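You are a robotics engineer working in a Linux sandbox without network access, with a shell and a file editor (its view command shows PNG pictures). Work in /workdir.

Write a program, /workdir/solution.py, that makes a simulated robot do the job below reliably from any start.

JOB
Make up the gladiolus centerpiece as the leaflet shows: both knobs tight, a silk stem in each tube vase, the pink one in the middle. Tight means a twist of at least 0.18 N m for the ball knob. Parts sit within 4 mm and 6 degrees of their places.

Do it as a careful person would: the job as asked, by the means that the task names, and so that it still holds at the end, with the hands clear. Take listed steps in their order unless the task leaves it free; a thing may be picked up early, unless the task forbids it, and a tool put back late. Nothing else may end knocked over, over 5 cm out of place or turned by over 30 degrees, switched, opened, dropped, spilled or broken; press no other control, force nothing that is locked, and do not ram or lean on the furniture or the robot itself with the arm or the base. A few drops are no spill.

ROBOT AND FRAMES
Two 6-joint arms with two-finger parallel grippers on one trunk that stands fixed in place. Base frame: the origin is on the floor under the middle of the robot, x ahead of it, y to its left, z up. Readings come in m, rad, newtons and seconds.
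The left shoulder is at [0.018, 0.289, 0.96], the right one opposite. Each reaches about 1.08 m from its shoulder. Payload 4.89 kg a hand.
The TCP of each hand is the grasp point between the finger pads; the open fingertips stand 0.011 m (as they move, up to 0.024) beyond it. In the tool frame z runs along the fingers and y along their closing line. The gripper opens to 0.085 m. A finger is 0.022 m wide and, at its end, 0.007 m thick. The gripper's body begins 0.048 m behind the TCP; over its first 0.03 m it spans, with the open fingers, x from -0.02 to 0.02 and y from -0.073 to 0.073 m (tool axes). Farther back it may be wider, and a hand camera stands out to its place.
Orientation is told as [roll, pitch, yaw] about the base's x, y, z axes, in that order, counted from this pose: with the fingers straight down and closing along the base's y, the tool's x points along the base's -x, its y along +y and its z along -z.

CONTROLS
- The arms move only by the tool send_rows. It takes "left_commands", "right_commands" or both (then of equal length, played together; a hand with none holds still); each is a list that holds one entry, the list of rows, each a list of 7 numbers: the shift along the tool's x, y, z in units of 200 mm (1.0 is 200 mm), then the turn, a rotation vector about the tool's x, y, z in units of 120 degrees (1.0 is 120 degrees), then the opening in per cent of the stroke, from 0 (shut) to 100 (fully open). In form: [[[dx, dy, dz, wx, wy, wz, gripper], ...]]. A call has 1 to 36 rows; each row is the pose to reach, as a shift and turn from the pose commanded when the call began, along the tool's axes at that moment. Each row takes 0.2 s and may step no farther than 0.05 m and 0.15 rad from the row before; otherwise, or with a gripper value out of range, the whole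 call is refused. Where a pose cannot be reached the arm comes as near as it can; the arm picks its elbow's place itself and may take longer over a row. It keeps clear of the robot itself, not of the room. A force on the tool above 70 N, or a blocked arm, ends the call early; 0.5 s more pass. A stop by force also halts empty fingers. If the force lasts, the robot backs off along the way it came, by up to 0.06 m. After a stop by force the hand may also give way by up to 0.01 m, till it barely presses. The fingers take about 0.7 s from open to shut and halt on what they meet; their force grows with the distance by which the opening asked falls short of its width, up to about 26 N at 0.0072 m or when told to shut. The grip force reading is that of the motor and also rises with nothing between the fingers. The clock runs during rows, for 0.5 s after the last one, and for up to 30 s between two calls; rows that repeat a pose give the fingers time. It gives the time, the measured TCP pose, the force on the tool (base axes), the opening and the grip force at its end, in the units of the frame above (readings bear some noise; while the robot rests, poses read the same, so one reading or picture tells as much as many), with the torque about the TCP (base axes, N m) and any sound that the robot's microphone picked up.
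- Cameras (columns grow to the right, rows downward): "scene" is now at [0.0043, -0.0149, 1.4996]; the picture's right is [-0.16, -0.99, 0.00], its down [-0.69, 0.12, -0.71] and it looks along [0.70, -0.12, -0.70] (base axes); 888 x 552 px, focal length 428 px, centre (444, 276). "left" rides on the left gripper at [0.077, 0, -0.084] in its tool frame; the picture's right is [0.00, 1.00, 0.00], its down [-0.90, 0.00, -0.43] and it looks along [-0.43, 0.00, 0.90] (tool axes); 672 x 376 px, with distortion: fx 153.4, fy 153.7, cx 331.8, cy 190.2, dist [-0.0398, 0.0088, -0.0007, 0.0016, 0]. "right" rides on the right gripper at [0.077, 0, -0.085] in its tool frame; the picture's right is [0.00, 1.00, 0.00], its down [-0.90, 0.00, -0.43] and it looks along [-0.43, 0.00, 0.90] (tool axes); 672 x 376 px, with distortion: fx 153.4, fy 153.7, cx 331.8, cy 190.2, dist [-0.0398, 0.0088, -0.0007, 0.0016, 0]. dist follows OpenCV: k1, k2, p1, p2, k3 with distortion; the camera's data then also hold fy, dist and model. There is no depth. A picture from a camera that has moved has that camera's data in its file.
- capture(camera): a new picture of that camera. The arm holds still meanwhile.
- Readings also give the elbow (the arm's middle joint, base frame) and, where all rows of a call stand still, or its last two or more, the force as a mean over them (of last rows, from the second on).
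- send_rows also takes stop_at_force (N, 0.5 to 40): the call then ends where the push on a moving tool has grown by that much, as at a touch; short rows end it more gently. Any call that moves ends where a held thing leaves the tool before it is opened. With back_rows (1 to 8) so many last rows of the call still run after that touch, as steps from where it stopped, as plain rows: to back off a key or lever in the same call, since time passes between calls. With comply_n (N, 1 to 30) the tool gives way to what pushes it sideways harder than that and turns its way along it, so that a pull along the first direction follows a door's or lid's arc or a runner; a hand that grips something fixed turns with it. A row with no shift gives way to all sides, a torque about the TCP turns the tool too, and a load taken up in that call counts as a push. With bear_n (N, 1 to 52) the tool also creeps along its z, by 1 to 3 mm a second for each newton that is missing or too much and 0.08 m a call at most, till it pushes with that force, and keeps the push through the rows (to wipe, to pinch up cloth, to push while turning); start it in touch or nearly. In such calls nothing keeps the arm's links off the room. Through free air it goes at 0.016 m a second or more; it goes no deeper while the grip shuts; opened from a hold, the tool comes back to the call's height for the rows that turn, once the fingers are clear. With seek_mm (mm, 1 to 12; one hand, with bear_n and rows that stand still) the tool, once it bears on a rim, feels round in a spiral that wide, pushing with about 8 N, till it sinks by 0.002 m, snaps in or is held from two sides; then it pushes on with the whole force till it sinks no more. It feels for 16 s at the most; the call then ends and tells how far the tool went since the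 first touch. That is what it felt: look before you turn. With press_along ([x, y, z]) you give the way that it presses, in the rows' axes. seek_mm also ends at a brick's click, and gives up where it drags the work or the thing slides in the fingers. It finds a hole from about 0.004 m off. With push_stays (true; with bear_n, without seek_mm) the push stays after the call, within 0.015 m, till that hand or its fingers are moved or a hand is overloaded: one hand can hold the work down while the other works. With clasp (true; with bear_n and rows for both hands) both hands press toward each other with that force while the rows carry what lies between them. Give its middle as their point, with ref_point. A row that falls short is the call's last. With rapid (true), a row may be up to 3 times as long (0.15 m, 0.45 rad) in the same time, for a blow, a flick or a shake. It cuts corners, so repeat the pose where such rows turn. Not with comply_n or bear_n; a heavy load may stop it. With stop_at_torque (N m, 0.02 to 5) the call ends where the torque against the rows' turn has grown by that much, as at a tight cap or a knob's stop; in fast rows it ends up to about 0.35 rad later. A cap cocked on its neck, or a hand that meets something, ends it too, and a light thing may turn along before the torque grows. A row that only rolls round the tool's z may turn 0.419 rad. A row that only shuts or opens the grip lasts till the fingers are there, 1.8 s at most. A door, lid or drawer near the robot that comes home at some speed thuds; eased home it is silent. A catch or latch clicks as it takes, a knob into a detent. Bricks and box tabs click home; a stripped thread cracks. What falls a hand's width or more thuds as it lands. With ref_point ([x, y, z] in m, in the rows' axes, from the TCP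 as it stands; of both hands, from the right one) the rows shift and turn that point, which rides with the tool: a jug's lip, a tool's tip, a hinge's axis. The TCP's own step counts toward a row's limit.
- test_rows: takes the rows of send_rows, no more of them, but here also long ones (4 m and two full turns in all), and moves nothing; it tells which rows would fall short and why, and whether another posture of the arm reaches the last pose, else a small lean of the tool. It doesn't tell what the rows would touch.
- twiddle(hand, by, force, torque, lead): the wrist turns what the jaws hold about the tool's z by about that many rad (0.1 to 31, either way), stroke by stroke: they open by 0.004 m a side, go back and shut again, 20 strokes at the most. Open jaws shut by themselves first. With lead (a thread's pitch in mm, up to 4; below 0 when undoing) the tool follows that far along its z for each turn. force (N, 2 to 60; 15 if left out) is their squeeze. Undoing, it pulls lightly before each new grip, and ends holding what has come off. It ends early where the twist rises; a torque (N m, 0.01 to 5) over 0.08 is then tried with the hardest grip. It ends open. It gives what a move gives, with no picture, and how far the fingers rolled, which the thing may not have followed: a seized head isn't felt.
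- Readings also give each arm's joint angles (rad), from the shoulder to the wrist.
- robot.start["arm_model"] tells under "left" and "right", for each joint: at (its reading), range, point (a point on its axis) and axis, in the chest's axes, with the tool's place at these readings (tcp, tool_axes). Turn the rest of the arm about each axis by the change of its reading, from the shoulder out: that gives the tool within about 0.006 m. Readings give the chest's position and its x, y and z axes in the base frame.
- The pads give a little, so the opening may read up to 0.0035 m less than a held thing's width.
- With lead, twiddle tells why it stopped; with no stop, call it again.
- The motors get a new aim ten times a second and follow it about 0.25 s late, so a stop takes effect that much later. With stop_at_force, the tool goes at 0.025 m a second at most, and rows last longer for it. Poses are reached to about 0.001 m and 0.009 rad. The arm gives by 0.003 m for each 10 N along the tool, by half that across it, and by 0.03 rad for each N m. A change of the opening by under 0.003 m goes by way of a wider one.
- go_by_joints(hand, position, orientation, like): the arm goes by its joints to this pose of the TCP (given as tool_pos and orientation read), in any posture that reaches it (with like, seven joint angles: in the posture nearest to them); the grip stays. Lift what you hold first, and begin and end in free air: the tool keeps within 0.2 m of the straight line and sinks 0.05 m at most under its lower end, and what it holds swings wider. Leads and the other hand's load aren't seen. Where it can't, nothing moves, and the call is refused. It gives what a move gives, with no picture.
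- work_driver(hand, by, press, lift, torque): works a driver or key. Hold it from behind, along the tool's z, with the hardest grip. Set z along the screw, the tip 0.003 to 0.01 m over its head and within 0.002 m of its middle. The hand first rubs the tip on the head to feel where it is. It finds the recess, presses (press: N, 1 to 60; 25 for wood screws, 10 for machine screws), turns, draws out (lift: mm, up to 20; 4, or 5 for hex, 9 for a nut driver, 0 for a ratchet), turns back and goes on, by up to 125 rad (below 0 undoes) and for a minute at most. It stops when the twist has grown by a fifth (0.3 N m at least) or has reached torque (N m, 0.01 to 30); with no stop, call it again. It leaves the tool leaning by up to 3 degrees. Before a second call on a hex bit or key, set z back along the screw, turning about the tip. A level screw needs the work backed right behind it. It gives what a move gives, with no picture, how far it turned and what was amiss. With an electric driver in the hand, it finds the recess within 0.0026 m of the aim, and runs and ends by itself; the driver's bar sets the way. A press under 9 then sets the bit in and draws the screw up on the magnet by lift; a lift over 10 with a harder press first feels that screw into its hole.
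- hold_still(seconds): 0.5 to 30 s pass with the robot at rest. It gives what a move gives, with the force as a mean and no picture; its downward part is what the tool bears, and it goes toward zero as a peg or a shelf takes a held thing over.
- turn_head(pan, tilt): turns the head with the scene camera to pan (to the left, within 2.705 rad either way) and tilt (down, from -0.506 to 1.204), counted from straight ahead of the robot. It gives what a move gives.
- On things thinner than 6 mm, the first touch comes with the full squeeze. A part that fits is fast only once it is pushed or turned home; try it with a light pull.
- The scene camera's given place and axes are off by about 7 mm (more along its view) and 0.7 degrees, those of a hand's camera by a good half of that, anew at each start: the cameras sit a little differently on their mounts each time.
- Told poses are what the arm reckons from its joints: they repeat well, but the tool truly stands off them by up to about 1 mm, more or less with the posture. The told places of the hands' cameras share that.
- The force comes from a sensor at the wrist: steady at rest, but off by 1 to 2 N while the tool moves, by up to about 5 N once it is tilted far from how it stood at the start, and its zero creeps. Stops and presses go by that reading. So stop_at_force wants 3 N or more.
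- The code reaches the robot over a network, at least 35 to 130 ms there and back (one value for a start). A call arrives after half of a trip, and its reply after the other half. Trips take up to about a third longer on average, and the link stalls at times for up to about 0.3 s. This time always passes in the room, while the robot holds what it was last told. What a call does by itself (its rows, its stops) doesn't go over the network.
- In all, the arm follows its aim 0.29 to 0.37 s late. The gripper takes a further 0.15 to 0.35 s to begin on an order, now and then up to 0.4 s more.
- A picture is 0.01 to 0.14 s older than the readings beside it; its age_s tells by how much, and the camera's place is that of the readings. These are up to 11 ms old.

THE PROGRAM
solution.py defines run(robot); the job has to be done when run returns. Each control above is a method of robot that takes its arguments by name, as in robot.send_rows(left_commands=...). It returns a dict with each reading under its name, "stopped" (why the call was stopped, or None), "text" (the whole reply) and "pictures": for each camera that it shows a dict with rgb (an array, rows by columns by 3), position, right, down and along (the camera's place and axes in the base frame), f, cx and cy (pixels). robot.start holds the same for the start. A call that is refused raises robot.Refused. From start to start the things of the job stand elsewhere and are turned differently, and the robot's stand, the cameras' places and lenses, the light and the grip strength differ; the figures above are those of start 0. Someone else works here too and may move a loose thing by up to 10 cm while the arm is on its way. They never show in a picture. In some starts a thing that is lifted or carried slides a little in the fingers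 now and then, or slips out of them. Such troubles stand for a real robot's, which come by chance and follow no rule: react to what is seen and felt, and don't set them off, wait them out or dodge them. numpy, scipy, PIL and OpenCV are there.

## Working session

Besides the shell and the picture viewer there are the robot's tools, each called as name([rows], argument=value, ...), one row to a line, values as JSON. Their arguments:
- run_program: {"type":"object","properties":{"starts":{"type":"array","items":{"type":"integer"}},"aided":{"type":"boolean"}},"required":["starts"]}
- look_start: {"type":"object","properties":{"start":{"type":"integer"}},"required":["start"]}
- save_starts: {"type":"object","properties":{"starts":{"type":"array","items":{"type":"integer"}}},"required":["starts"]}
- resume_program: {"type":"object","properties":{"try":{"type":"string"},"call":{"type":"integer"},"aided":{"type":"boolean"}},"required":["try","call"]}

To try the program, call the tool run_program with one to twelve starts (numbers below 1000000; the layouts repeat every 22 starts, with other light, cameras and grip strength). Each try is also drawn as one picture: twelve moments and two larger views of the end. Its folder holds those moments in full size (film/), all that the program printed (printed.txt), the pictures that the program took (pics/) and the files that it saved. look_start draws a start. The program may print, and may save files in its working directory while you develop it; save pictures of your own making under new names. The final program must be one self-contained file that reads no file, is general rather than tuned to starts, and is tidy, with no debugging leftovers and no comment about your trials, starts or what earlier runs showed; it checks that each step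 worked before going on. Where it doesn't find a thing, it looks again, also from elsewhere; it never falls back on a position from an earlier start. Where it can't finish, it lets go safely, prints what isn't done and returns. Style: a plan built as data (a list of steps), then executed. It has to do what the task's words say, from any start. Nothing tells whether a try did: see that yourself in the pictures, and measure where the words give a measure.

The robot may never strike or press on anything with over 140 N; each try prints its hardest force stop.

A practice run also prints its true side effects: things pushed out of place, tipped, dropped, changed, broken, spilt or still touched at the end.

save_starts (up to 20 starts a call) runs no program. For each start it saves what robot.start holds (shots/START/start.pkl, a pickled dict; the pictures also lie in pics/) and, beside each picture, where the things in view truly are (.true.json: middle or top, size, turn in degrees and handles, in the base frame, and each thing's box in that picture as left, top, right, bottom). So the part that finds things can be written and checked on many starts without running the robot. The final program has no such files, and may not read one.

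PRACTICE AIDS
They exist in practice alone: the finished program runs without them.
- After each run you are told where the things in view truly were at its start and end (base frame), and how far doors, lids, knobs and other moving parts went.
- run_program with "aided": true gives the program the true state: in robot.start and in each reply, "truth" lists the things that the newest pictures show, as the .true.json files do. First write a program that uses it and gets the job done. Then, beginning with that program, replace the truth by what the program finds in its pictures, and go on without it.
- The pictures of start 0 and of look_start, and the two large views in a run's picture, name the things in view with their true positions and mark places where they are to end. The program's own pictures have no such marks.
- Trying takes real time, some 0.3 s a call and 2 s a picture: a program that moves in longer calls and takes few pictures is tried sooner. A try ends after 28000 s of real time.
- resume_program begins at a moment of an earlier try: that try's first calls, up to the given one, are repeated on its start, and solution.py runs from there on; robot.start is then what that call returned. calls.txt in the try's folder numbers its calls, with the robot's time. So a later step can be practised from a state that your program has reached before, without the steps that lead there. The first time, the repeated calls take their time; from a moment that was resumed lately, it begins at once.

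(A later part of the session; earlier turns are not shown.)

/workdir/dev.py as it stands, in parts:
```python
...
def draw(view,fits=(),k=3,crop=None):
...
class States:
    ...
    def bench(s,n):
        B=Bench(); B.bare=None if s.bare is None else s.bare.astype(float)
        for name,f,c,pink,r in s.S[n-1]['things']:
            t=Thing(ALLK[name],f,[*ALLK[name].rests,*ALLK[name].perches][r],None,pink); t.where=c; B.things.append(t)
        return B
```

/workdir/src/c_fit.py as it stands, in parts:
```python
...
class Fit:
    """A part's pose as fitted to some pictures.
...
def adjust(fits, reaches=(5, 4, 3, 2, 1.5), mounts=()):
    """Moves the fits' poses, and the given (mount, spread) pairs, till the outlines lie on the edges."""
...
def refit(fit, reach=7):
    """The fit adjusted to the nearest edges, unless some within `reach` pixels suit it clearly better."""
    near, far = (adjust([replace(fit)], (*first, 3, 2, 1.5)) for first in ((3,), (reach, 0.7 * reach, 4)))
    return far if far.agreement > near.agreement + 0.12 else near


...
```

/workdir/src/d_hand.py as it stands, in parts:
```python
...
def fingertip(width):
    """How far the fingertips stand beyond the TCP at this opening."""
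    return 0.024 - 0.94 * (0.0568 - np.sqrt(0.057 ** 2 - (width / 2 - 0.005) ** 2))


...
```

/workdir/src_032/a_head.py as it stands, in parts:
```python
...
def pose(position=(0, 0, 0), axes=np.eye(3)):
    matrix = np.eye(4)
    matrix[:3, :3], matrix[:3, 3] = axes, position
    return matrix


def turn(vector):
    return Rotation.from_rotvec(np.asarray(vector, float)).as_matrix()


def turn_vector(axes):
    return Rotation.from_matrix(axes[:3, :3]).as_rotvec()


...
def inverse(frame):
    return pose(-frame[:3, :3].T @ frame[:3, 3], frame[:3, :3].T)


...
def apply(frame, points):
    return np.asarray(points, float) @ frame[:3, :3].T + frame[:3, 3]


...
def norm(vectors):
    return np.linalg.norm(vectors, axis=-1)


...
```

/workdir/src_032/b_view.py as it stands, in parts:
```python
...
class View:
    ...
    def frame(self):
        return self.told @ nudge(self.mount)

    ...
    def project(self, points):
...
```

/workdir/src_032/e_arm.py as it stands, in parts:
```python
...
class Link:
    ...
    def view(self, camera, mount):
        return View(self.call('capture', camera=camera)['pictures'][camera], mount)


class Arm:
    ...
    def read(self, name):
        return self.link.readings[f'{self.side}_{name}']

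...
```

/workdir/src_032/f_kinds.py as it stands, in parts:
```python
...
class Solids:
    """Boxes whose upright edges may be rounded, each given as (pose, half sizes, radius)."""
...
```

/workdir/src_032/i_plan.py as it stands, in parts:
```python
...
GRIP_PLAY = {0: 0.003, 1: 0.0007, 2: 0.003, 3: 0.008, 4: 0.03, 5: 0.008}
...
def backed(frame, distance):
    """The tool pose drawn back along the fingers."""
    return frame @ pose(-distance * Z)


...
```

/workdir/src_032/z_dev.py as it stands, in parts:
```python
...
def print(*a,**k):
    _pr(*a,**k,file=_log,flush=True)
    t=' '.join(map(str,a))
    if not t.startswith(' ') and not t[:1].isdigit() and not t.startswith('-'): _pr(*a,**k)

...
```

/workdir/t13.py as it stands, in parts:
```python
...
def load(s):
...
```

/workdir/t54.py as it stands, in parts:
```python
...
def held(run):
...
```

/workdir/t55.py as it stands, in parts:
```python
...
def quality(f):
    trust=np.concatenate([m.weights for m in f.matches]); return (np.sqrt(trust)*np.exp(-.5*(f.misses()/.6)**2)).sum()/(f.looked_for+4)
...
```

View /workdir/v/a.png

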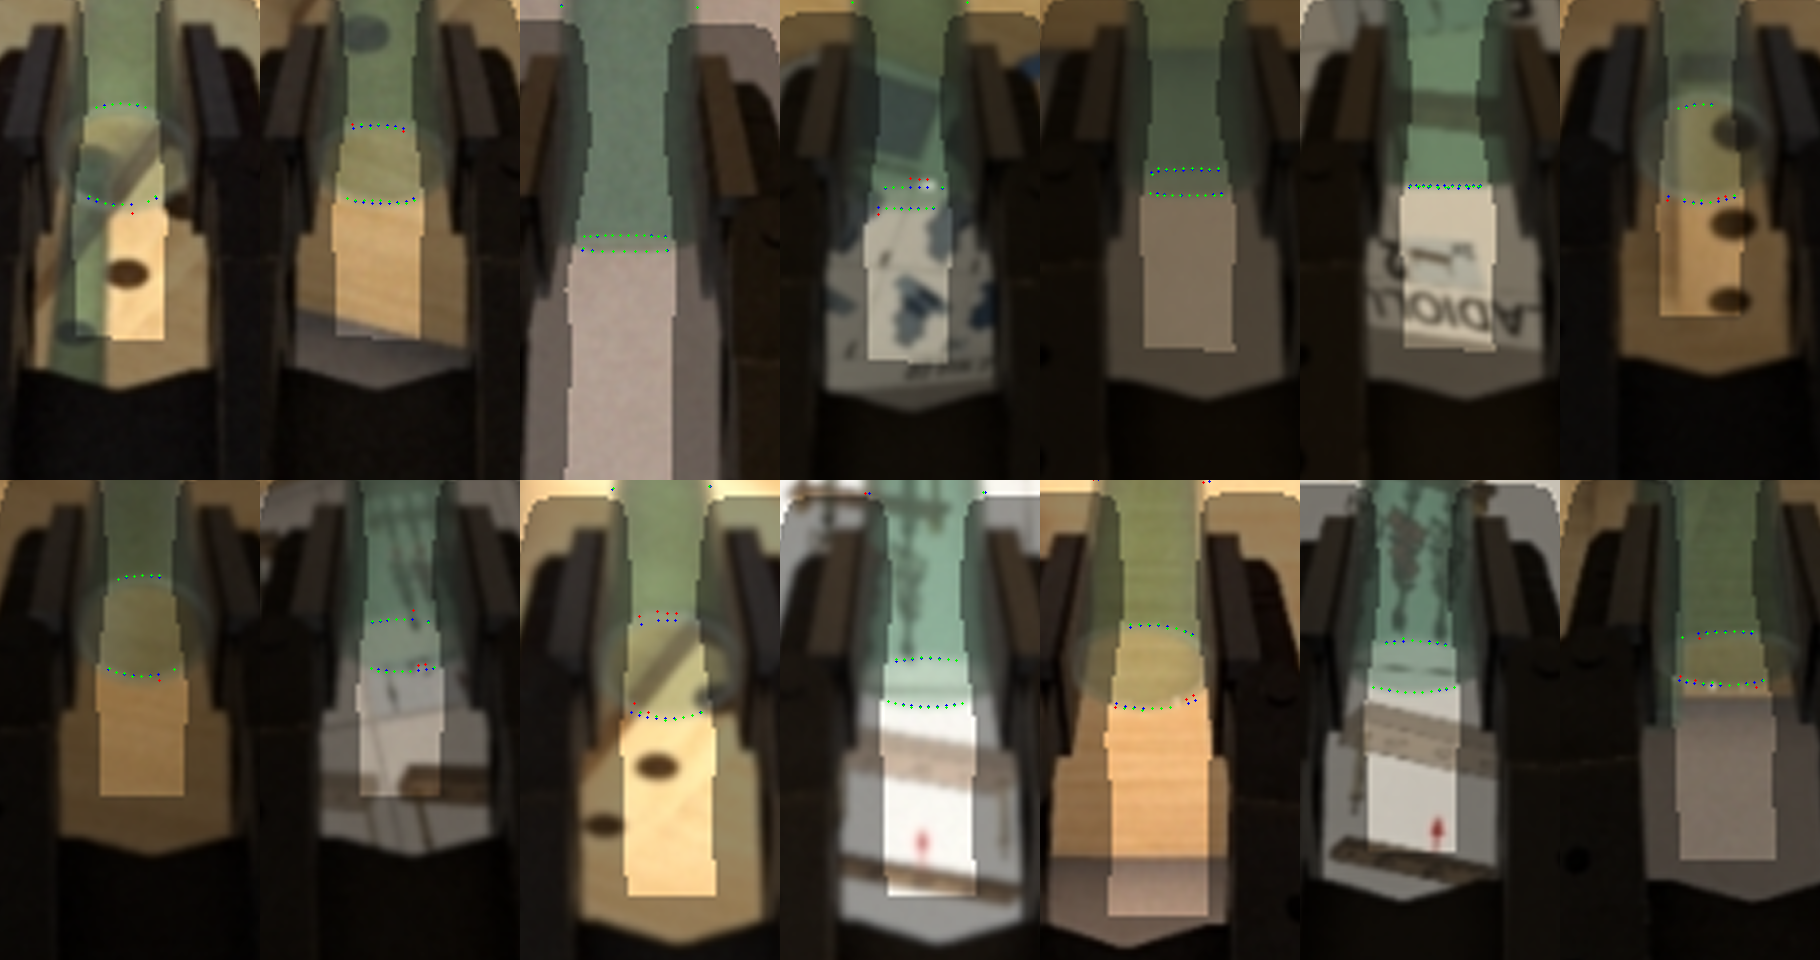

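```bash
cd /workdir && cat > t57.py <<'EOF'
exec(open("t55.py").read().split("\nif __name__")[0])
def allfits(v,k,first,others):
    pads=backed(v.tool,.012-fingertip(v.width))
    def fit(fr): return adjust([Fit(k,fr,[v],GRIP_PLAY,others,pads)],(5,4,3,2,1.5))
    return {(s,a):fit(pads@pose(axes=turn(Y*a*.06))@inverse(pads)@v.tool@first@pose(-s*.006*Z)) for s in range(-1,6) for a in range(-4,5)}
if __name__=='__main__':
  out=[]
  for run in sys.argv[2:]:
    S,H=held(run)
    for n,k,g,first,local in H:
        v=S.view(n); B=S.bench(n); others=Solids(p for t in B.things if t.where not in('left','right') for p in t.pieces)
        F=allfits(v,k,first,others); pads=backed(v.tool,.012-fingertip(v.width)); a0=v.tool@first
        def d(f):
            sl=apply(inverse(f.frame),pads[:3,3])-apply(inverse(a0),pads[:3,3]); return sl*1000,1000*turn_vector(inverse(pads)@f.frame@inverse(a0)@pads)[1]
        out.append((run,k.name,g,n,{key:(quality(f),f.agreement,f.looked_for,*d(f)) for key,f in F.items()}))
  pickle.dump(out,open(sys.argv[1],'wb'))
EOF
time (OMP_NUM_THREADS=1 python3 t57.py v/h1.pkl 032_start{7,11,12,13} 030_start{5,6,10} > v/o1.txt 2>&1 &  OMP_NUM_THREADS=1 python3 t57.py v/h2.pkl 032_start{16,17,18,20} 030_start{8,9,11} > v/o2.txt 2>&1; wait); cat v/o1.txt v/o2.txt
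cat > t58.py <<'EOF'
import pickle,sys,numpy as np
D=pickle.load(open('v/h1.pkl','rb'))+pickle.load(open('v/h2.pkl','rb'))
kind=sys.argv[1]; nmin=int(sys.argv[2]); th=float(sys.argv[3]); G={}
for run,k,g,n,F in D:
    if k.startswith(kind) and F[0,0][2]>=nmin: G.setdefault((run,g),[]).append((n,F))
tot=0
for (run,g),L in G.items():
    s=[]; show=False
    for n,F in L:
        tot+=1; b=F[0,0]; a=max(F.values(),key=lambda x:x[0])
        far=abs(a[3][2]-b[3][2])>2 or abs(a[4]-b[4])>20
        if a[0]>b[0]+th and far: show=True; s.append('p%d %.2f(%.0f,%.0f)->%.2f(%.0f,%.0f)'%(n,b[0],b[3][2],b[4],a[0],a[3][2],a[4]))
        else: s.append('%.2f(%.0f,%.0f)'%(b[0],b[3][2],b[4]))
    if show: print(run[1:3]+'_'+run[9:],' | '.join(s))
print(tot,len(G))
EOF
python3 t58.py tube 58 .02; python3 t58.py stem 20 .03
```

```text
32_7 0.77(1,-1) | 0.78(0,1) | p51 0.55(0,-1)->0.61(12,97)
32_7 p63 0.43(1,13)->0.67(13,27) | p64 0.39(1,6)->0.56(13,4) | p65 0.41(1,8)->0.62(13,5)
32_11 p123 0.58(-1,16)->0.79(11,26) | p124 0.68(-2,20)->0.82(12,-20) | p125 0.45(2,17)->0.65(9,37) | p126 0.41(1,28)->0.65(9,62) | p127 0.42(-2,30)->0.84(12,65) | p128 0.63(2,36)->0.82(10,63) | p129 0.49(2,32)->0.67(11,63)
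32_12 p52 0.46(0,8)->0.86(24,-11) | p53 0.38(0,18)->0.78(26,-13) | p54 0.32(-2,21)->0.56(31,-244)
30_5 0.85(0,2) | 0.82(0,-0) | p42 0.63(1,21)->0.73(19,29)
30_5 0.74(-0,39) | p55 0.83(-1,-12)->0.88(2,9) | 0.76(2,-7)
30_6 0.83(1,-6) | p54 0.72(-1,8)->0.75(9,-26) | 0.79(0,5)
30_6 0.82(0,3) | p61 0.74(1,-6)->0.79(4,6) | 0.76(1,-7) | 0.77(2,-4) | 0.77(1,-4)
30_10 0.83(0,-3) | 0.79(1,-9) | p45 0.66(1,-4)->0.69(19,5) | 0.63(-0,22) | 0.68(0,38) | 0.81(-0,27) | 0.69(0,19)
30_10 0.86(1,1) | 0.86(2,3) | 0.85(2,-8) | 0.86(2,3) | 0.85(2,-9) | 0.85(1,2) | 0.87(2,-7) | 0.86(1,4) | 0.87(2,-6) | p78 0.27(-0,-23)->0.38(3,-108) | 0.86(1,4) | 0.85(2,-6) | 0.83(1,2) | 0.85(2,-6) | 0.85(1,3) | 0.86(2,-6) | p88 0.85(1,6)->0.89(4,18) | 0.87(2,-6) | p91 0.81(1,0)->0.88(3,13)
32_16 0.74(0,2) | 0.78(4,-12) | p51 0.60(1,10)->0.71(6,-10)
32_17 0.84(2,-11) | p38 0.83(2,2)->0.86(5,18) | p39 0.62(1,42)->0.74(3,1)
32_17 0.88(2,-10) | 0.86(2,-9) | p46 0.60(-0,49)->0.71(26,4)
32_18 0.78(-1,-10) | p55 0.57(-1,4)->0.60(-1,-22) | 0.54(-1,3)
32_20 0.79(1,1) | 0.78(1,5) | p47 0.53(1,47)->0.62(25,16)
30_8 0.83(1,-10) | 0.82(1,-10) | p44 0.72(0,-11)->0.79(-3,-20)
30_9 p54 0.77(-0,3)->0.80(-1,-20) | 0.82(-0,1) | 0.77(-1,6)
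30_11 p53 0.52(-0,20)->0.77(13,-1) | p54 0.59(1,19)->0.74(11,11) | p55 0.50(1,11)->0.67(13,-2) | p62 0.51(2,30)->0.68(11,32) | p63 0.63(2,32)->0.75(10,55) | p64 0.51(2,30)->0.71(11,31) | p71 0.07(-0,9)->0.25(28,-6) | p72 0.16(-0,-2)->0.26(11,186) | p73 0.11(-0,-14)->0.25(30,-197) | p74 0.17(-0,12)->0.24(29,182)
178 44
32_7 0.88(0,2) | 0.86(0,3) | p77 0.85(1,1)->0.89(6,-53)
32_7 0.91(1,2) | 0.88(0,6) | p84 0.74(0,1)->0.89(6,-3)
32_7 0.88(0,4) | p90 0.75(0,5)->0.83(13,-102) | p91 0.57(-1,-3)->0.63(-6,58)
32_12 0.87(0,3) | p87 0.82(0,4)->0.87(18,5) | 0.82(0,-2)
32_12 0.90(0,3) | p94 0.73(-0,11)->0.88(0,61) | p95 0.66(0,14)->0.87(12,113)
30_5 0.90(-0,3) | 0.92(0,2) | p70 0.74(-0,-2)->0.87(8,11)
30_6 0.88(0,4) | 0.90(1,1) | p86 0.57(0,-1)->0.62(30,53)
32_16 0.88(0,2) | p83 0.87(1,-1)->0.91(4,-21) | 0.89(1,-0)
32_16 0.91(0,3) | p90 0.63(-0,6)->0.86(5,117) | p91 0.65(-0,6)->0.87(6,115)
32_18 0.90(1,-1) | 0.88(1,1) | p70 0.86(1,-3)->0.90(6,-59)
32_18 0.81(1,1) | 0.89(1,4) | p77 0.85(2,-2)->0.90(6,-57)
32_20 0.89(1,6) | 0.81(1,3) | p85 0.71(1,3)->0.75(5,-20)
32_20 0.87(0,5) | 0.84(1,1) | p92 0.67(1,2)->0.70(13,-108)
30_9 0.85(0,3) | 0.92(0,3) | p77 0.60(0,1)->0.68(13,62)
118 39
real	4m45.132s
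user	8m25.282s
sys	0m0.521s
```

```bash
cd /workdir && python3 t58.py rail 20 .02; python3 t58.py knob 1 .1 | cut -c1-200 | head -40; grep -h "lower to 0.037: True" runs/03[02]*/log.txt | wc -l;  grep -h "lower to 0.037: False" runs/03[02]*/log.txt | wc -l; awk '/STEP screw a knob onto the far/{f=1} /STEP tighten the far/{f=0} f' runs/032_start11/log.txt | grep -v "best \(tube\|stem\|stand\)" | cut -c1-175
```

```text
42 14
32_7 0.74(-0,0) | p22 0.32(0,1)->0.49(-4,-182) | 0.61(0,-1)
32_11 p72 0.41(0,-2)->0.72(-5,-61)
32_11 p98 0.46(1,-1)->0.70(11,181)
32_12 p41 0.44(-1,0)->0.73(0,-114)
110 42
7
38
 131.7 STEP screw a knob onto the far post call 44 cpu 28
 131.7  take stand right c0.2 p0.00 x0.000 r0.00 (0.8615 -0.1251 0.7402 y-15.2) -> (0.7815 -0.1051 0.7402 y-33.5) cpu 29
 135.5   confirm p16 stand True a0.72 n226 d0.4 (0.8617 -0.1252 0.7403 y-15.1)
 144.4   confirm p17 stand True a0.76 n208 d0.2 (0.8617 -0.1252 0.7404 y-15.1)
 149.9   gripped w0.0460 24.1 [-0.3 -0.1  0.1] call 53
 160.8   confirm p18 stand True a0.67 n222 d1.5 (0.7824 -0.1045 0.7406 y-33.3)
 160.8  take knob right c3.1 p0.00 x0.000 r0.00 (0.6949 0.2175 0.7400 y0.0) -> (0.8810 -0.1693 0.8606 y146.7) cpu 30
 166.6   confirm p19 knob True a0.90 n37 d0.1 (0.6949 0.2174 0.7400 y0.0)
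 175.5   confirm p20 knob True a0.81 n39 d0.2 (0.6949 0.2176 0.7400 y0.0)
 180.4   gripped w0.0244 23.7 [ 0.1 -0.2  0.8] call 66
screw a knob onto the far post: the knob has slipped out of the right hand
 184.7   !! call 68 stopped in row 1 (right hand): the held thing left the tool; the commanded pose is now the measured one [0.4518, 0.6318, 1.1473] [0.6949, 0.2164, 0.8062]
screw a knob onto the far post: the right arm was stopped on its way
 237.6   in place p29 knob False a0.12 n248 [ 0.6 -0.3  1.3] a0.11 n263 [1.2 0.1 6.1] a0.10 n324 [-0.9  0.3 14.1]
   best knob 0.59 ('(0.8185 0.4206 0.7400 y0.0)', 0) 
   best knob 0.64 ('(0.6861 0.2216 0.7494 b100 t0.18)', 1) 
 237.6  take knob left c5.7 p0.30 x-0.003 r0.00 (0.8185 0.4206 0.7400 y0.0) -> (0.7350 0.0850 0.7400 y0.0) cpu 50
 262.2   confirm p30 knob True a0.89 n41 d0.1 (0.8186 0.4206 0.7400 y0.0)
 269.7   confirm p31 knob True a0.78 n46 d0.3 (0.8188 0.4204 0.7400 y0.0)
 274.9   gripped w0.0252 23.5 [0.1 0.3 0.5] call 96
 284.5   SOUND heard: thud
 284.5   !! call 98 stopped in row 28 (left hand): the held thing left the tool; the commanded pose is now the measured one [0.7336, 0.0857, 0.9553] [0.4503, -0.6301, 1.153]
screw a knob onto the far post: the knob has slipped out of the left hand
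 341.2   in place p40 knob False a0.05 n232 [ 0.6 -0.3  1.2] a0.10 n269 [1.4 2.1 6.9] a0.13 n324 [-0.8 -0.7 15.2]
   best knob 0.75 ('(0.7376 0.1152 0.7400 y0.0)', 0) 
   best knob 0.57 ('(0.6860 0.2215 0.7496 b99 t0.17)', 1) 
 341.2  take knob right c2.3 p0.00 x0.000 r0.00 (0.7376 0.1152 0.7400 y0.0) -> (0.8811 -0.1693 0.8598 y146.8) cpu 66
 363.6   confirm p41 knob True a0.87 n35 d0.4 (0.7374 0.1149 0.7400 y0.0)
 371.2   confirm p42 knob True a0.74 n39 d0.3 (0.7375 0.1153 0.7400 y0.0)
 376.3   gripped w0.0252 23.5 [ 0.  -0.5  0.6] call 127
 379.7   in hand p43 a0.78/0.78 n14 [-0.4 -0.   1.4] [-0.  6. -0.]
 384.4   SOUND heard: thud
 384.4   !! call 130 stopped in row 20 (right hand): the held thing left the tool; the commanded pose is now the measured one [0.4507, 0.6317, 1.1501] [0.8483, -0.061, 0.9672]
screw a knob onto the far post: the knob has slipped out of the right hand
 435.6   in place p52 knob False a0.11 n180 [ 0.5 -1.   0.1] a0.10 n222 [-0.2 -0.3  5. ] a0.12 n266 [ 0.8 -1.8 13.9]
   best knob 0.63 ('(0.6860 0.2213 0.7494 b99 t0.18)', 1) 
   best knob 0.59 ('(0.8070 0.0085 0.7665 b20 t-0.68)', 1) 
 435.6  take knob left c6.3 p0.79 x-0.013 r-0.00 (0.6860 0.2213 0.7494 b99 t0.18) -> (0.7350 0.0850 0.7400 y0.0) cpu 93
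 466.9   confirm p53 knob True a0.71 n41 d29.9 (0.6849 0.2258 0.7530 b99 t-0.00)
 466.9  take knob left c6.7 p0.82 x-0.014 r-0.00 (0.6849 0.2258 0.7530 b99 t-0.00) -> (0.7350 0.0850 0.7400 y0.0) cpu 96
 480.6   confirm p54 knob True a0.92 n48 d21.9 (0.6858 0.2211 0.7505 b99 t0.13)
 480.6  take knob left c6.4 p0.84 x-0.013 r0.00 (0.6858 0.2211 0.7505 b99 t0.13) -> (0.7350 0.0850 0.7400 y0.0) cpu 102
 486.9   confirm p55 knob True a0.87 n48 d4.1 (0.6858 0.2211 0.7510 b99 t0.10)
 495.8   confirm p56 knob True a0.85 n48 d0.3 (0.6857 0.2211 0.7510 b99 t0.10)
 501.8   gripped w0.0248 23.7 [ 0.   1.4 -0.3] call 164
 519.5   in hand p57 a0.52/0.52 n21 [-0.3 -0.3  0.7] [-1.  1. -0.]
 528.5   lower to -0.008: True 0.0015 [ 0.4  0.1 -0.3]
 534.4  take knob right c2.3 p0.00 x0.000 r0.00 (0.7350 0.0850 0.7400 y0.0) -> (0.8809 -0.1694 0.8600 y146.8) cpu 105
 548.9   confirm p58 knob True a0.85 n37 d2.1 (0.7354 0.0829 0.7400 y0.0)
 557.8   confirm p59 knob True a0.77 n39 d0.3 (0.7354 0.0832 0.7400 y0.0)
 563.2   gripped w0.0248 24.0 [ 0.5 -1.5  0.7] call 185
 566.6   in hand p60 a0.76/0.76 n13 [-0.2  0.2  0.9] [ 0.  3. -0.]
 570.9   SOUND heard: thud
 570.9   !! call 188 stopped in row 18 (right hand): the held thing left the tool; the commanded pose is now the measured one [0.4508, 0.6288, 1.1522] [0.8221, -0.0387, 0.9663
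screw a knob onto the far post: the knob has slipped out of the right hand
 622.6   in place p69 knob False a0.13 n242 [ 0.5 -0.3  1.4] a0.17 n271 [0.8 1.  7.7] a0.16 n313 [-1.6 -1.1 11.5]
   best knob 0.61 ('(0.8069 0.0081 0.7662 b22 t-0.67)', 1) 
   best knob 0.50 ('(0.8731 0.1649 0.7494 b65 t0.18)', 1) 
 622.6  take knob left c8.5 p1.09 x-0.014 r-0.00 (0.8731 0.1649 0.7494 b65 t0.18) -> (0.7050 0.1150 0.7400 y0.0) cpu 126
 648.9   confirm p70 knob True a0.68 n43 d12.6 (0.8726 0.1636 0.7480 b64 t0.25)
 657.7   confirm p71 knob True a0.73 n40 d5.5 (0.8723 0.1631 0.7473 b64 t0.29)
 662.5   gripped w0.0256 23.9 [-0.7  0.9  0.4] call 217
 681.5   in hand p72 a0.44/0.44 n12 [-1.1 -0.2 -0.4] [-0.  2. -0.]
 690.5   lower to -0.008: True -0.0024 [ 0.3  1.5 -0.2]
 696.4  take knob right c2.3 p0.00 x0.000 r0.00 (0.7050 0.1150 0.7400 y0.0) -> (0.8810 -0.1692 0.8599 y146.8) cpu 128
 710.8   confirm p73 knob True a0.90 n36 d0.1 (0.7050 0.1151 0.7400 y0.0)
 718.3   confirm p74 knob True a0.84 n39 d0.0 (0.7050 0.1152 0.7400 y0.0)
 723.3   gripped w0.0252 23.7 [ 1.  -1.   0.9] call 237
 726.6   in hand p75 a0.78/0.78 n14 [-0.   0.3  1. ] [ 0.  3. -0.]
 733.2   in hand p76 a0.44/0.61 n14 [-0.6  0.4  1.7] [ 0.  6. -0.]
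 733.2   confirm p76 stand True a0.87 n202 d0.7 (0.7816 -0.1048 0.7403 y146.8)
 737.1   in hand p77 a0.67/0.72 n14 [0.9 0.2 0. ] [ 0. -3.  0.]
 737.1   confirm p77 stand True a0.77 n218 d0.2 (0.7816 -0.1048 0.7405 y146.8)
 746.4   lower to 0.120: True 0.1275 [ 0.4 -1.2  1.8]
 750.2   lower to 0.120: True 0.1255 [ 1.  -1.1  0.9]
 817.8   twiddle 18.85 None [0.8813, -0.1704, 0.8914] [0.5, -1.3, 0.7]
 882.1   twiddle 15.708 None [0.8804, -0.1709, 0.8893] [0.8, -2.0, 1.4]
 917.1   twiddle 3.159 the twist at the wrist rose to the torque asked for [0.8804, -0.1708, 0.8893] [0.7, -1.9, 0.1]
 922.8   in place p78 knob True a0.62 n30 [-0.1 -1.3 -0.8]
```

```bash
cd /workdir && grep -v "confirm\|in hand" runs/032_start20/log.txt | head -48 | cut -c1-150; echo; grep -A14 "no such tube" runs/032_start20/log.txt | cut -c1-150; echo ---12;  grep -B12 -A8 "no proper grip" runs/032_start12/log.txt | cut -c1-170
```

```text
   0.0 STEP find the parts call 0 cpu 1
   best base 0.20 ('(0.7997 -0.0774 0.7402 y115.3)', 0) 
   best rail 0.00 None 
   best rail 0.00 None 
   best tube holder 0.17 ('(0.9986 0.1283 0.7399 y93.1)', 0) 
   joint [('base', 0.73), ('tube holder', 0.39)]
   best leaflet 0.56 ('(1.0706 -0.1400 0.7400 y-0.6)', 0) 
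   best leaflet 0.00 None 
   mounts [ -2.8  -4.2   1.3 -11.4  -7.3   1. ] [ 4.4 -1.3  4.3  2.7 -3.1  6.1] [  3.7   2.7   1.3 -13.2  13.6   1.2]
   best base 0.63 ('(0.8016 -0.0819 0.7401 y114.8)', 0) 
   best rail 0.46 ('(1.0091 0.1388 0.7402 y92.5)', 0) 
   best rail 0.00 None 
   best tube holder 0.00 None 
   best tube vase 0.44 ('(0.6469 0.0725 0.7400 y0.0)', 0) 
   best tube vase 0.00 None 
   best tube vase 0.44 ('(0.9562 -0.0914 0.7400 y0.0)', 0) 
   best tube vase 0.00 None 
   best tube vase 0.38 ('(0.6489 0.3112 0.7400 y0.0)', 0) 
   best tube vase 0.00 None 
   best stem 0.76 ('(0.6240 -0.3600 0.7772 b-1 t0.00)', 0) 
   best stem 0.82 ('(0.6206 -0.5101 0.7771 b-1 t0.00)', 0) PINK
   best stem 0.74 ('(0.6224 -0.4360 0.7772 b-1 t0.00)', 0) 
   best knob 0.36 ('(0.7504 0.0992 0.7400 y0.0)', 0) 
   best knob 0.00 None 
   best knob 0.32 ('(0.7220 0.1526 0.7400 y0.0)', 0) 
   best knob 0.00 None 
   best base 0.64 ('(0.8014 -0.0819 0.7401 y114.8)', 0) 
   best rail 0.45 ('(1.0085 0.1386 0.7402 y92.5)', 0) 
   best rail 0.00 None 
   best tube holder 0.49 ('(0.8619 0.1966 0.7402 y0.2)', 0) 
   best tube vase 0.43 ('(0.9559 -0.0914 0.7400 y0.0)', 0) 
   best tube vase 0.00 None 
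   best tube vase 0.32 ('(0.6482 0.0732 0.7400 y0.0)', 0) 
   best tube vase 0.00 None 
   best tube vase 0.00 None 
   best tube vase 0.00 None 
   best stem 0.80 ('(0.6238 -0.3617 0.7771 b-0 t0.00)', 0) 
   best stem 0.80 ('(0.6217 -0.4364 0.7771 b-1 t0.00)', 0) 
   best stem 0.80 ('(0.6208 -0.5105 0.7771 b-1 t0.00)', 0) PINK
   best knob 0.39 ('(0.7218 0.1526 0.7400 y0.0)', 0) 
   best knob 0.00 None 
   best knob 0.35 ('(0.7504 0.0988 0.7400 y0.0)', 0) 
   best knob 0.00 None 
 138.0 STEP set the rail on the posts call 41 cpu 178
 138.0  take rail left c8.8 p0.75 x-0.044 r0.07 (1.0085 0.1386 0.7402 y92.5) -> (0.8014 -0.0819 0.8481 y-65.2) cpu 179
 175.2  take rail left c9.6 p0.75 x-0.044 r0.07 (1.0046 0.1309 0.7401 y92.5) -> (0.8014 -0.0819 0.8481 y-65.2) cpu 181
 193.5   gripped w0.0464 34.8 [0.8 2.  1.7] call 52
 215.8   lower to 0.104: True 0.1086 [ 0.   2.7 -1. ]

stand a tube vase in the near hole: no such tube vase is in sight
   best stand 0.42 ('(0.8027 -0.0845 0.7402 y113.6)', 0) 
 940.5   in place p65 tube vase False a0.11 n222 [-1.2 -0.3 -0.2] a0.12 n223 [-1.1  0.5  5.8] a0.30 n330 [-0.8  0.2 15.4]
   best tube holder 0.00 None 
   best tube vase 0.37 ('(0.6498 0.3115 0.7400 y0.0)', 0) 
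   best tube vase 0.00 None 
   best stem 0.77 ('(0.6194 -0.4364 0.7774 b-1 t0.00)', 0) 
   best stem 0.71 ('(0.6242 -0.3601 0.7772 b-1 t0.00)', 0) 
   best stem 0.75 ('(0.6207 -0.5105 0.7772 b-1 t0.00)', 0) PINK
 940.5  take tube vase left c1.4 p0.20 x-0.001 r0.00 (0.6498 0.3115 0.7400 y0.0) -> (0.7747 -0.0204 0.7522 y113.6) cpu 210
 967.4   confirm p66 tube vase True a0.72 n96 d7.2 (0.6488 0.3044 0.7400 y0.0)
 967.4  take tube vase left c1.4 p0.20 x-0.001 r0.00 (0.6488 0.3044 0.7400 y0.0) -> (0.7747 -0.0204 0.7522 y113.6) cpu 210
 970.1   confirm p67 tube vase True a0.72 n96 d0.7 (0.6495 0.3046 0.7400 y0.0)
 976.4   confirm p68 tube vase True a0.75 n96 d0.2 (0.6494 0.3048 0.7400 y0.0)
 981.4   gripped w0.0245 34.4 [-0.3  1.2  1.9] call 278
---12
 407.9  take knob right c6.4 p0.30 x-0.003 r0.00 (0.7264 0.0680 0.7400 y0.0) -> (0.6750 0.0100 0.7400 y0.0) cpu 47
 421.5   confirm p24 knob True a0.80 n41 d0.3 (0.7266 0.0678 0.7400 y0.0)
 430.5   confirm p25 knob False a0.11 n46 d0.0 (0.7266 0.0678 0.7400 y0.0)
   best knob 0.44 ('(0.6371 0.1060 0.7400 y0.0)', 0) 
 430.5  take knob right c2.2 p0.00 x0.000 r0.00 (0.6371 0.1060 0.7400 y0.0) -> (0.7313 -0.2298 0.8599 y-105.4) cpu 47
 434.9   confirm p26 knob True a0.60 n36 d5.2 (0.6349 0.1107 0.7400 y0.0)
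 443.9   confirm p27 knob False a0.48 n39 d0.0 (0.6349 0.1107 0.7400 y0.0)
   best knob 0.53 ('(0.6249 0.1009 0.7630 b46 t-0.50)', 1) 
 443.9  take knob right c10.3 p2.09 x-0.011 r0.00 (0.6249 0.1009 0.7630 b46 t-0.50) -> (0.6652 -0.0070 0.7490 b60 t0.20) cpu 50
 448.9   confirm p28 knob True a0.64 n41 d31.2 (0.6274 0.1020 0.7662 b49 t-0.66)
 455.2   confirm p29 knob True a0.58 n42 d17.8 (0.6286 0.1006 0.7654 b56 t-0.62)
 460.3   gripped w0.0000 29.3 [ 0.3 -0.4  0.4] call 122
screw a knob onto the near post: the right hand got no proper grip on the knob
   best stand 0.59 ('(0.7625 -0.1157 0.7400 y74.5)', 0) 
 520.2   in place p38 knob False a0.05 n176 [-1.1 -0.4 -0.6] a0.11 n222 [-1.2 -0.4  6.5] a0.12 n262 [ 1.  -0.1 13.9]
   best tube holder 0.64 ('(0.8595 0.0946 0.7400 y0.0)', 0) 
   best tube vase 0.68 ('(0.7343 0.1198 0.7400 y0.0)', 0) 
   best tube vase 0.67 ('(0.8821 0.0129 0.7400 y0.0)', 0) 
   best tube vase 0.60 ('(0.7267 0.2027 0.7400 y0.0)', 0) 
   best stem 0.77 ('(0.6580 -0.5831 0.7771 b-4 t0.00)', 0) PINK
   best stem 0.78 ('(0.6695 -0.4335 0.7770 b-4 t0.00)', 0) 
```

```bash
cd /workdir && cat t31.py | head -30; cat > t59.py <<'EOF'
exec(open('dev.py').read())
import sys
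S=States(sys.argv[1]); ims=[]; c=np.array(list(map(float,sys.argv[3].split(','))))
for n in map(int,sys.argv[2].split(',')):
    v=S.view(n); B=S.bench(n+1); t=min(B.things,key=lambda t:norm(t.middle-c)); p=v.project(c).astype(int); h=45
    f=refit(B.fit(t,[v])); x0,y0=np.clip(p[0]-h,0,672-2*h),np.clip(p[1]-h,0,376-2*h)
    ims.append(np.vstack([draw(v,k=4,crop=(x0,y0,x0+2*h,y0+2*h)),draw(v,[f],k=4,crop=(x0,y0,x0+2*h,y0+2*h))])); cv2.putText(ims[-1],'p%d %.2f'%(n,f.agreement),(5,20),0,.6,(0,255,255),2)
cv2.imwrite('v/a.png',np.hstack(ims))
EOF
python3 t59.py 032_start12 25,26,27,28,29 .635,.11,.757; grep -A22 "no proper grip" runs/032_start12/log.txt | tail -12 | cut -c1-150
```

```text
exec(open('dev.py').read())
def crops(run,ns,p,half=.04,size=240):
    S=States(run); out=[]
    for n in ns:
        if n>len(S.S): continue
        v=S.view(n); c=v.project(np.array(p)); r=v.focal[0]*half/norm(v.eye-p)
        if not v.shows(c[None])[0]: continue
        M=np.array([[size/2/r,0,size/2-c[0]*size/2/r],[0,size/2/r,size/2-c[1]*size/2/r]])
        im=cv2.warpAffine(cv2.imread(S.files[n-1]),M,(size,size),flags=cv2.INTER_CUBIC); cv2.putText(im,'p%d %.2f'%(n,norm(v.eye-p)),(3,14),0,.45,(255,0,0),1); out.append(im)
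    return out
def grid(ims,cols=7,out='v/a.png'):
    ims=list(ims)
    while len(ims)%cols: ims.append(0*ims[0])
    cv2.imwrite(out,np.vstack([np.hstack(ims[i:i+cols]) for i in range(0,len(ims),cols)]))
if __name__=='__main__':
    grid(crops('030_start7',range(56,75),(.727,.2,.753))[:14]+crops('030_start12',range(21,32),(.688,.049,.753))[:7]+crops('030_start12',range(50,59),(.635,.113,.753))[:7])
 520.2  take knob left c6.1 p1.03 x-0.013 r0.00 (0.6678 0.1289 0.7481 b160 t0.24) -> (0.6750 0.0550 0.7400 y0.0) cpu 76
 552.0   confirm p39 knob True a0.67 n47 d26.0 (0.6688 0.1286 0.7515 b160 t0.07)
 561.0   confirm p40 knob True a0.70 n40 d2.9 (0.6695 0.1284 0.7518 b161 t0.06)
 566.1   gripped w0.0248 37.0 [ 2.1 -0.7  1.3] call 153
 580.1   in hand p41 a0.47/0.47 n11 [ 0.8 -0.1  0.5] [-0. -0. -0.]
 589.3   lower to -0.008: True -0.0011 [2.  0.  1.3]
 595.2  take knob right c2.3 p0.00 x0.000 r0.00 (0.6750 0.0550 0.7400 y0.0) -> (0.7310 -0.2294 0.8600 y-105.5) cpu 77
 609.1   confirm p42 knob True a0.85 n37 d1.2 (0.6755 0.0539 0.7400 y0.0)
 618.1   confirm p43 knob True a0.80 n40 d0.1 (0.6755 0.0540 0.7400 y0.0)
 623.2   gripped w0.0252 37.6 [0.7 0.3 0.6] call 174
 626.5   in hand p44 a0.78/0.78 n14 [-0.1  0.2  1. ] [ 0.  3. -0.]
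 632.8   in hand p45 a0.78/0.78 n14 [-0.2  0.2  1.1] [ 0.  3. -0.]
```

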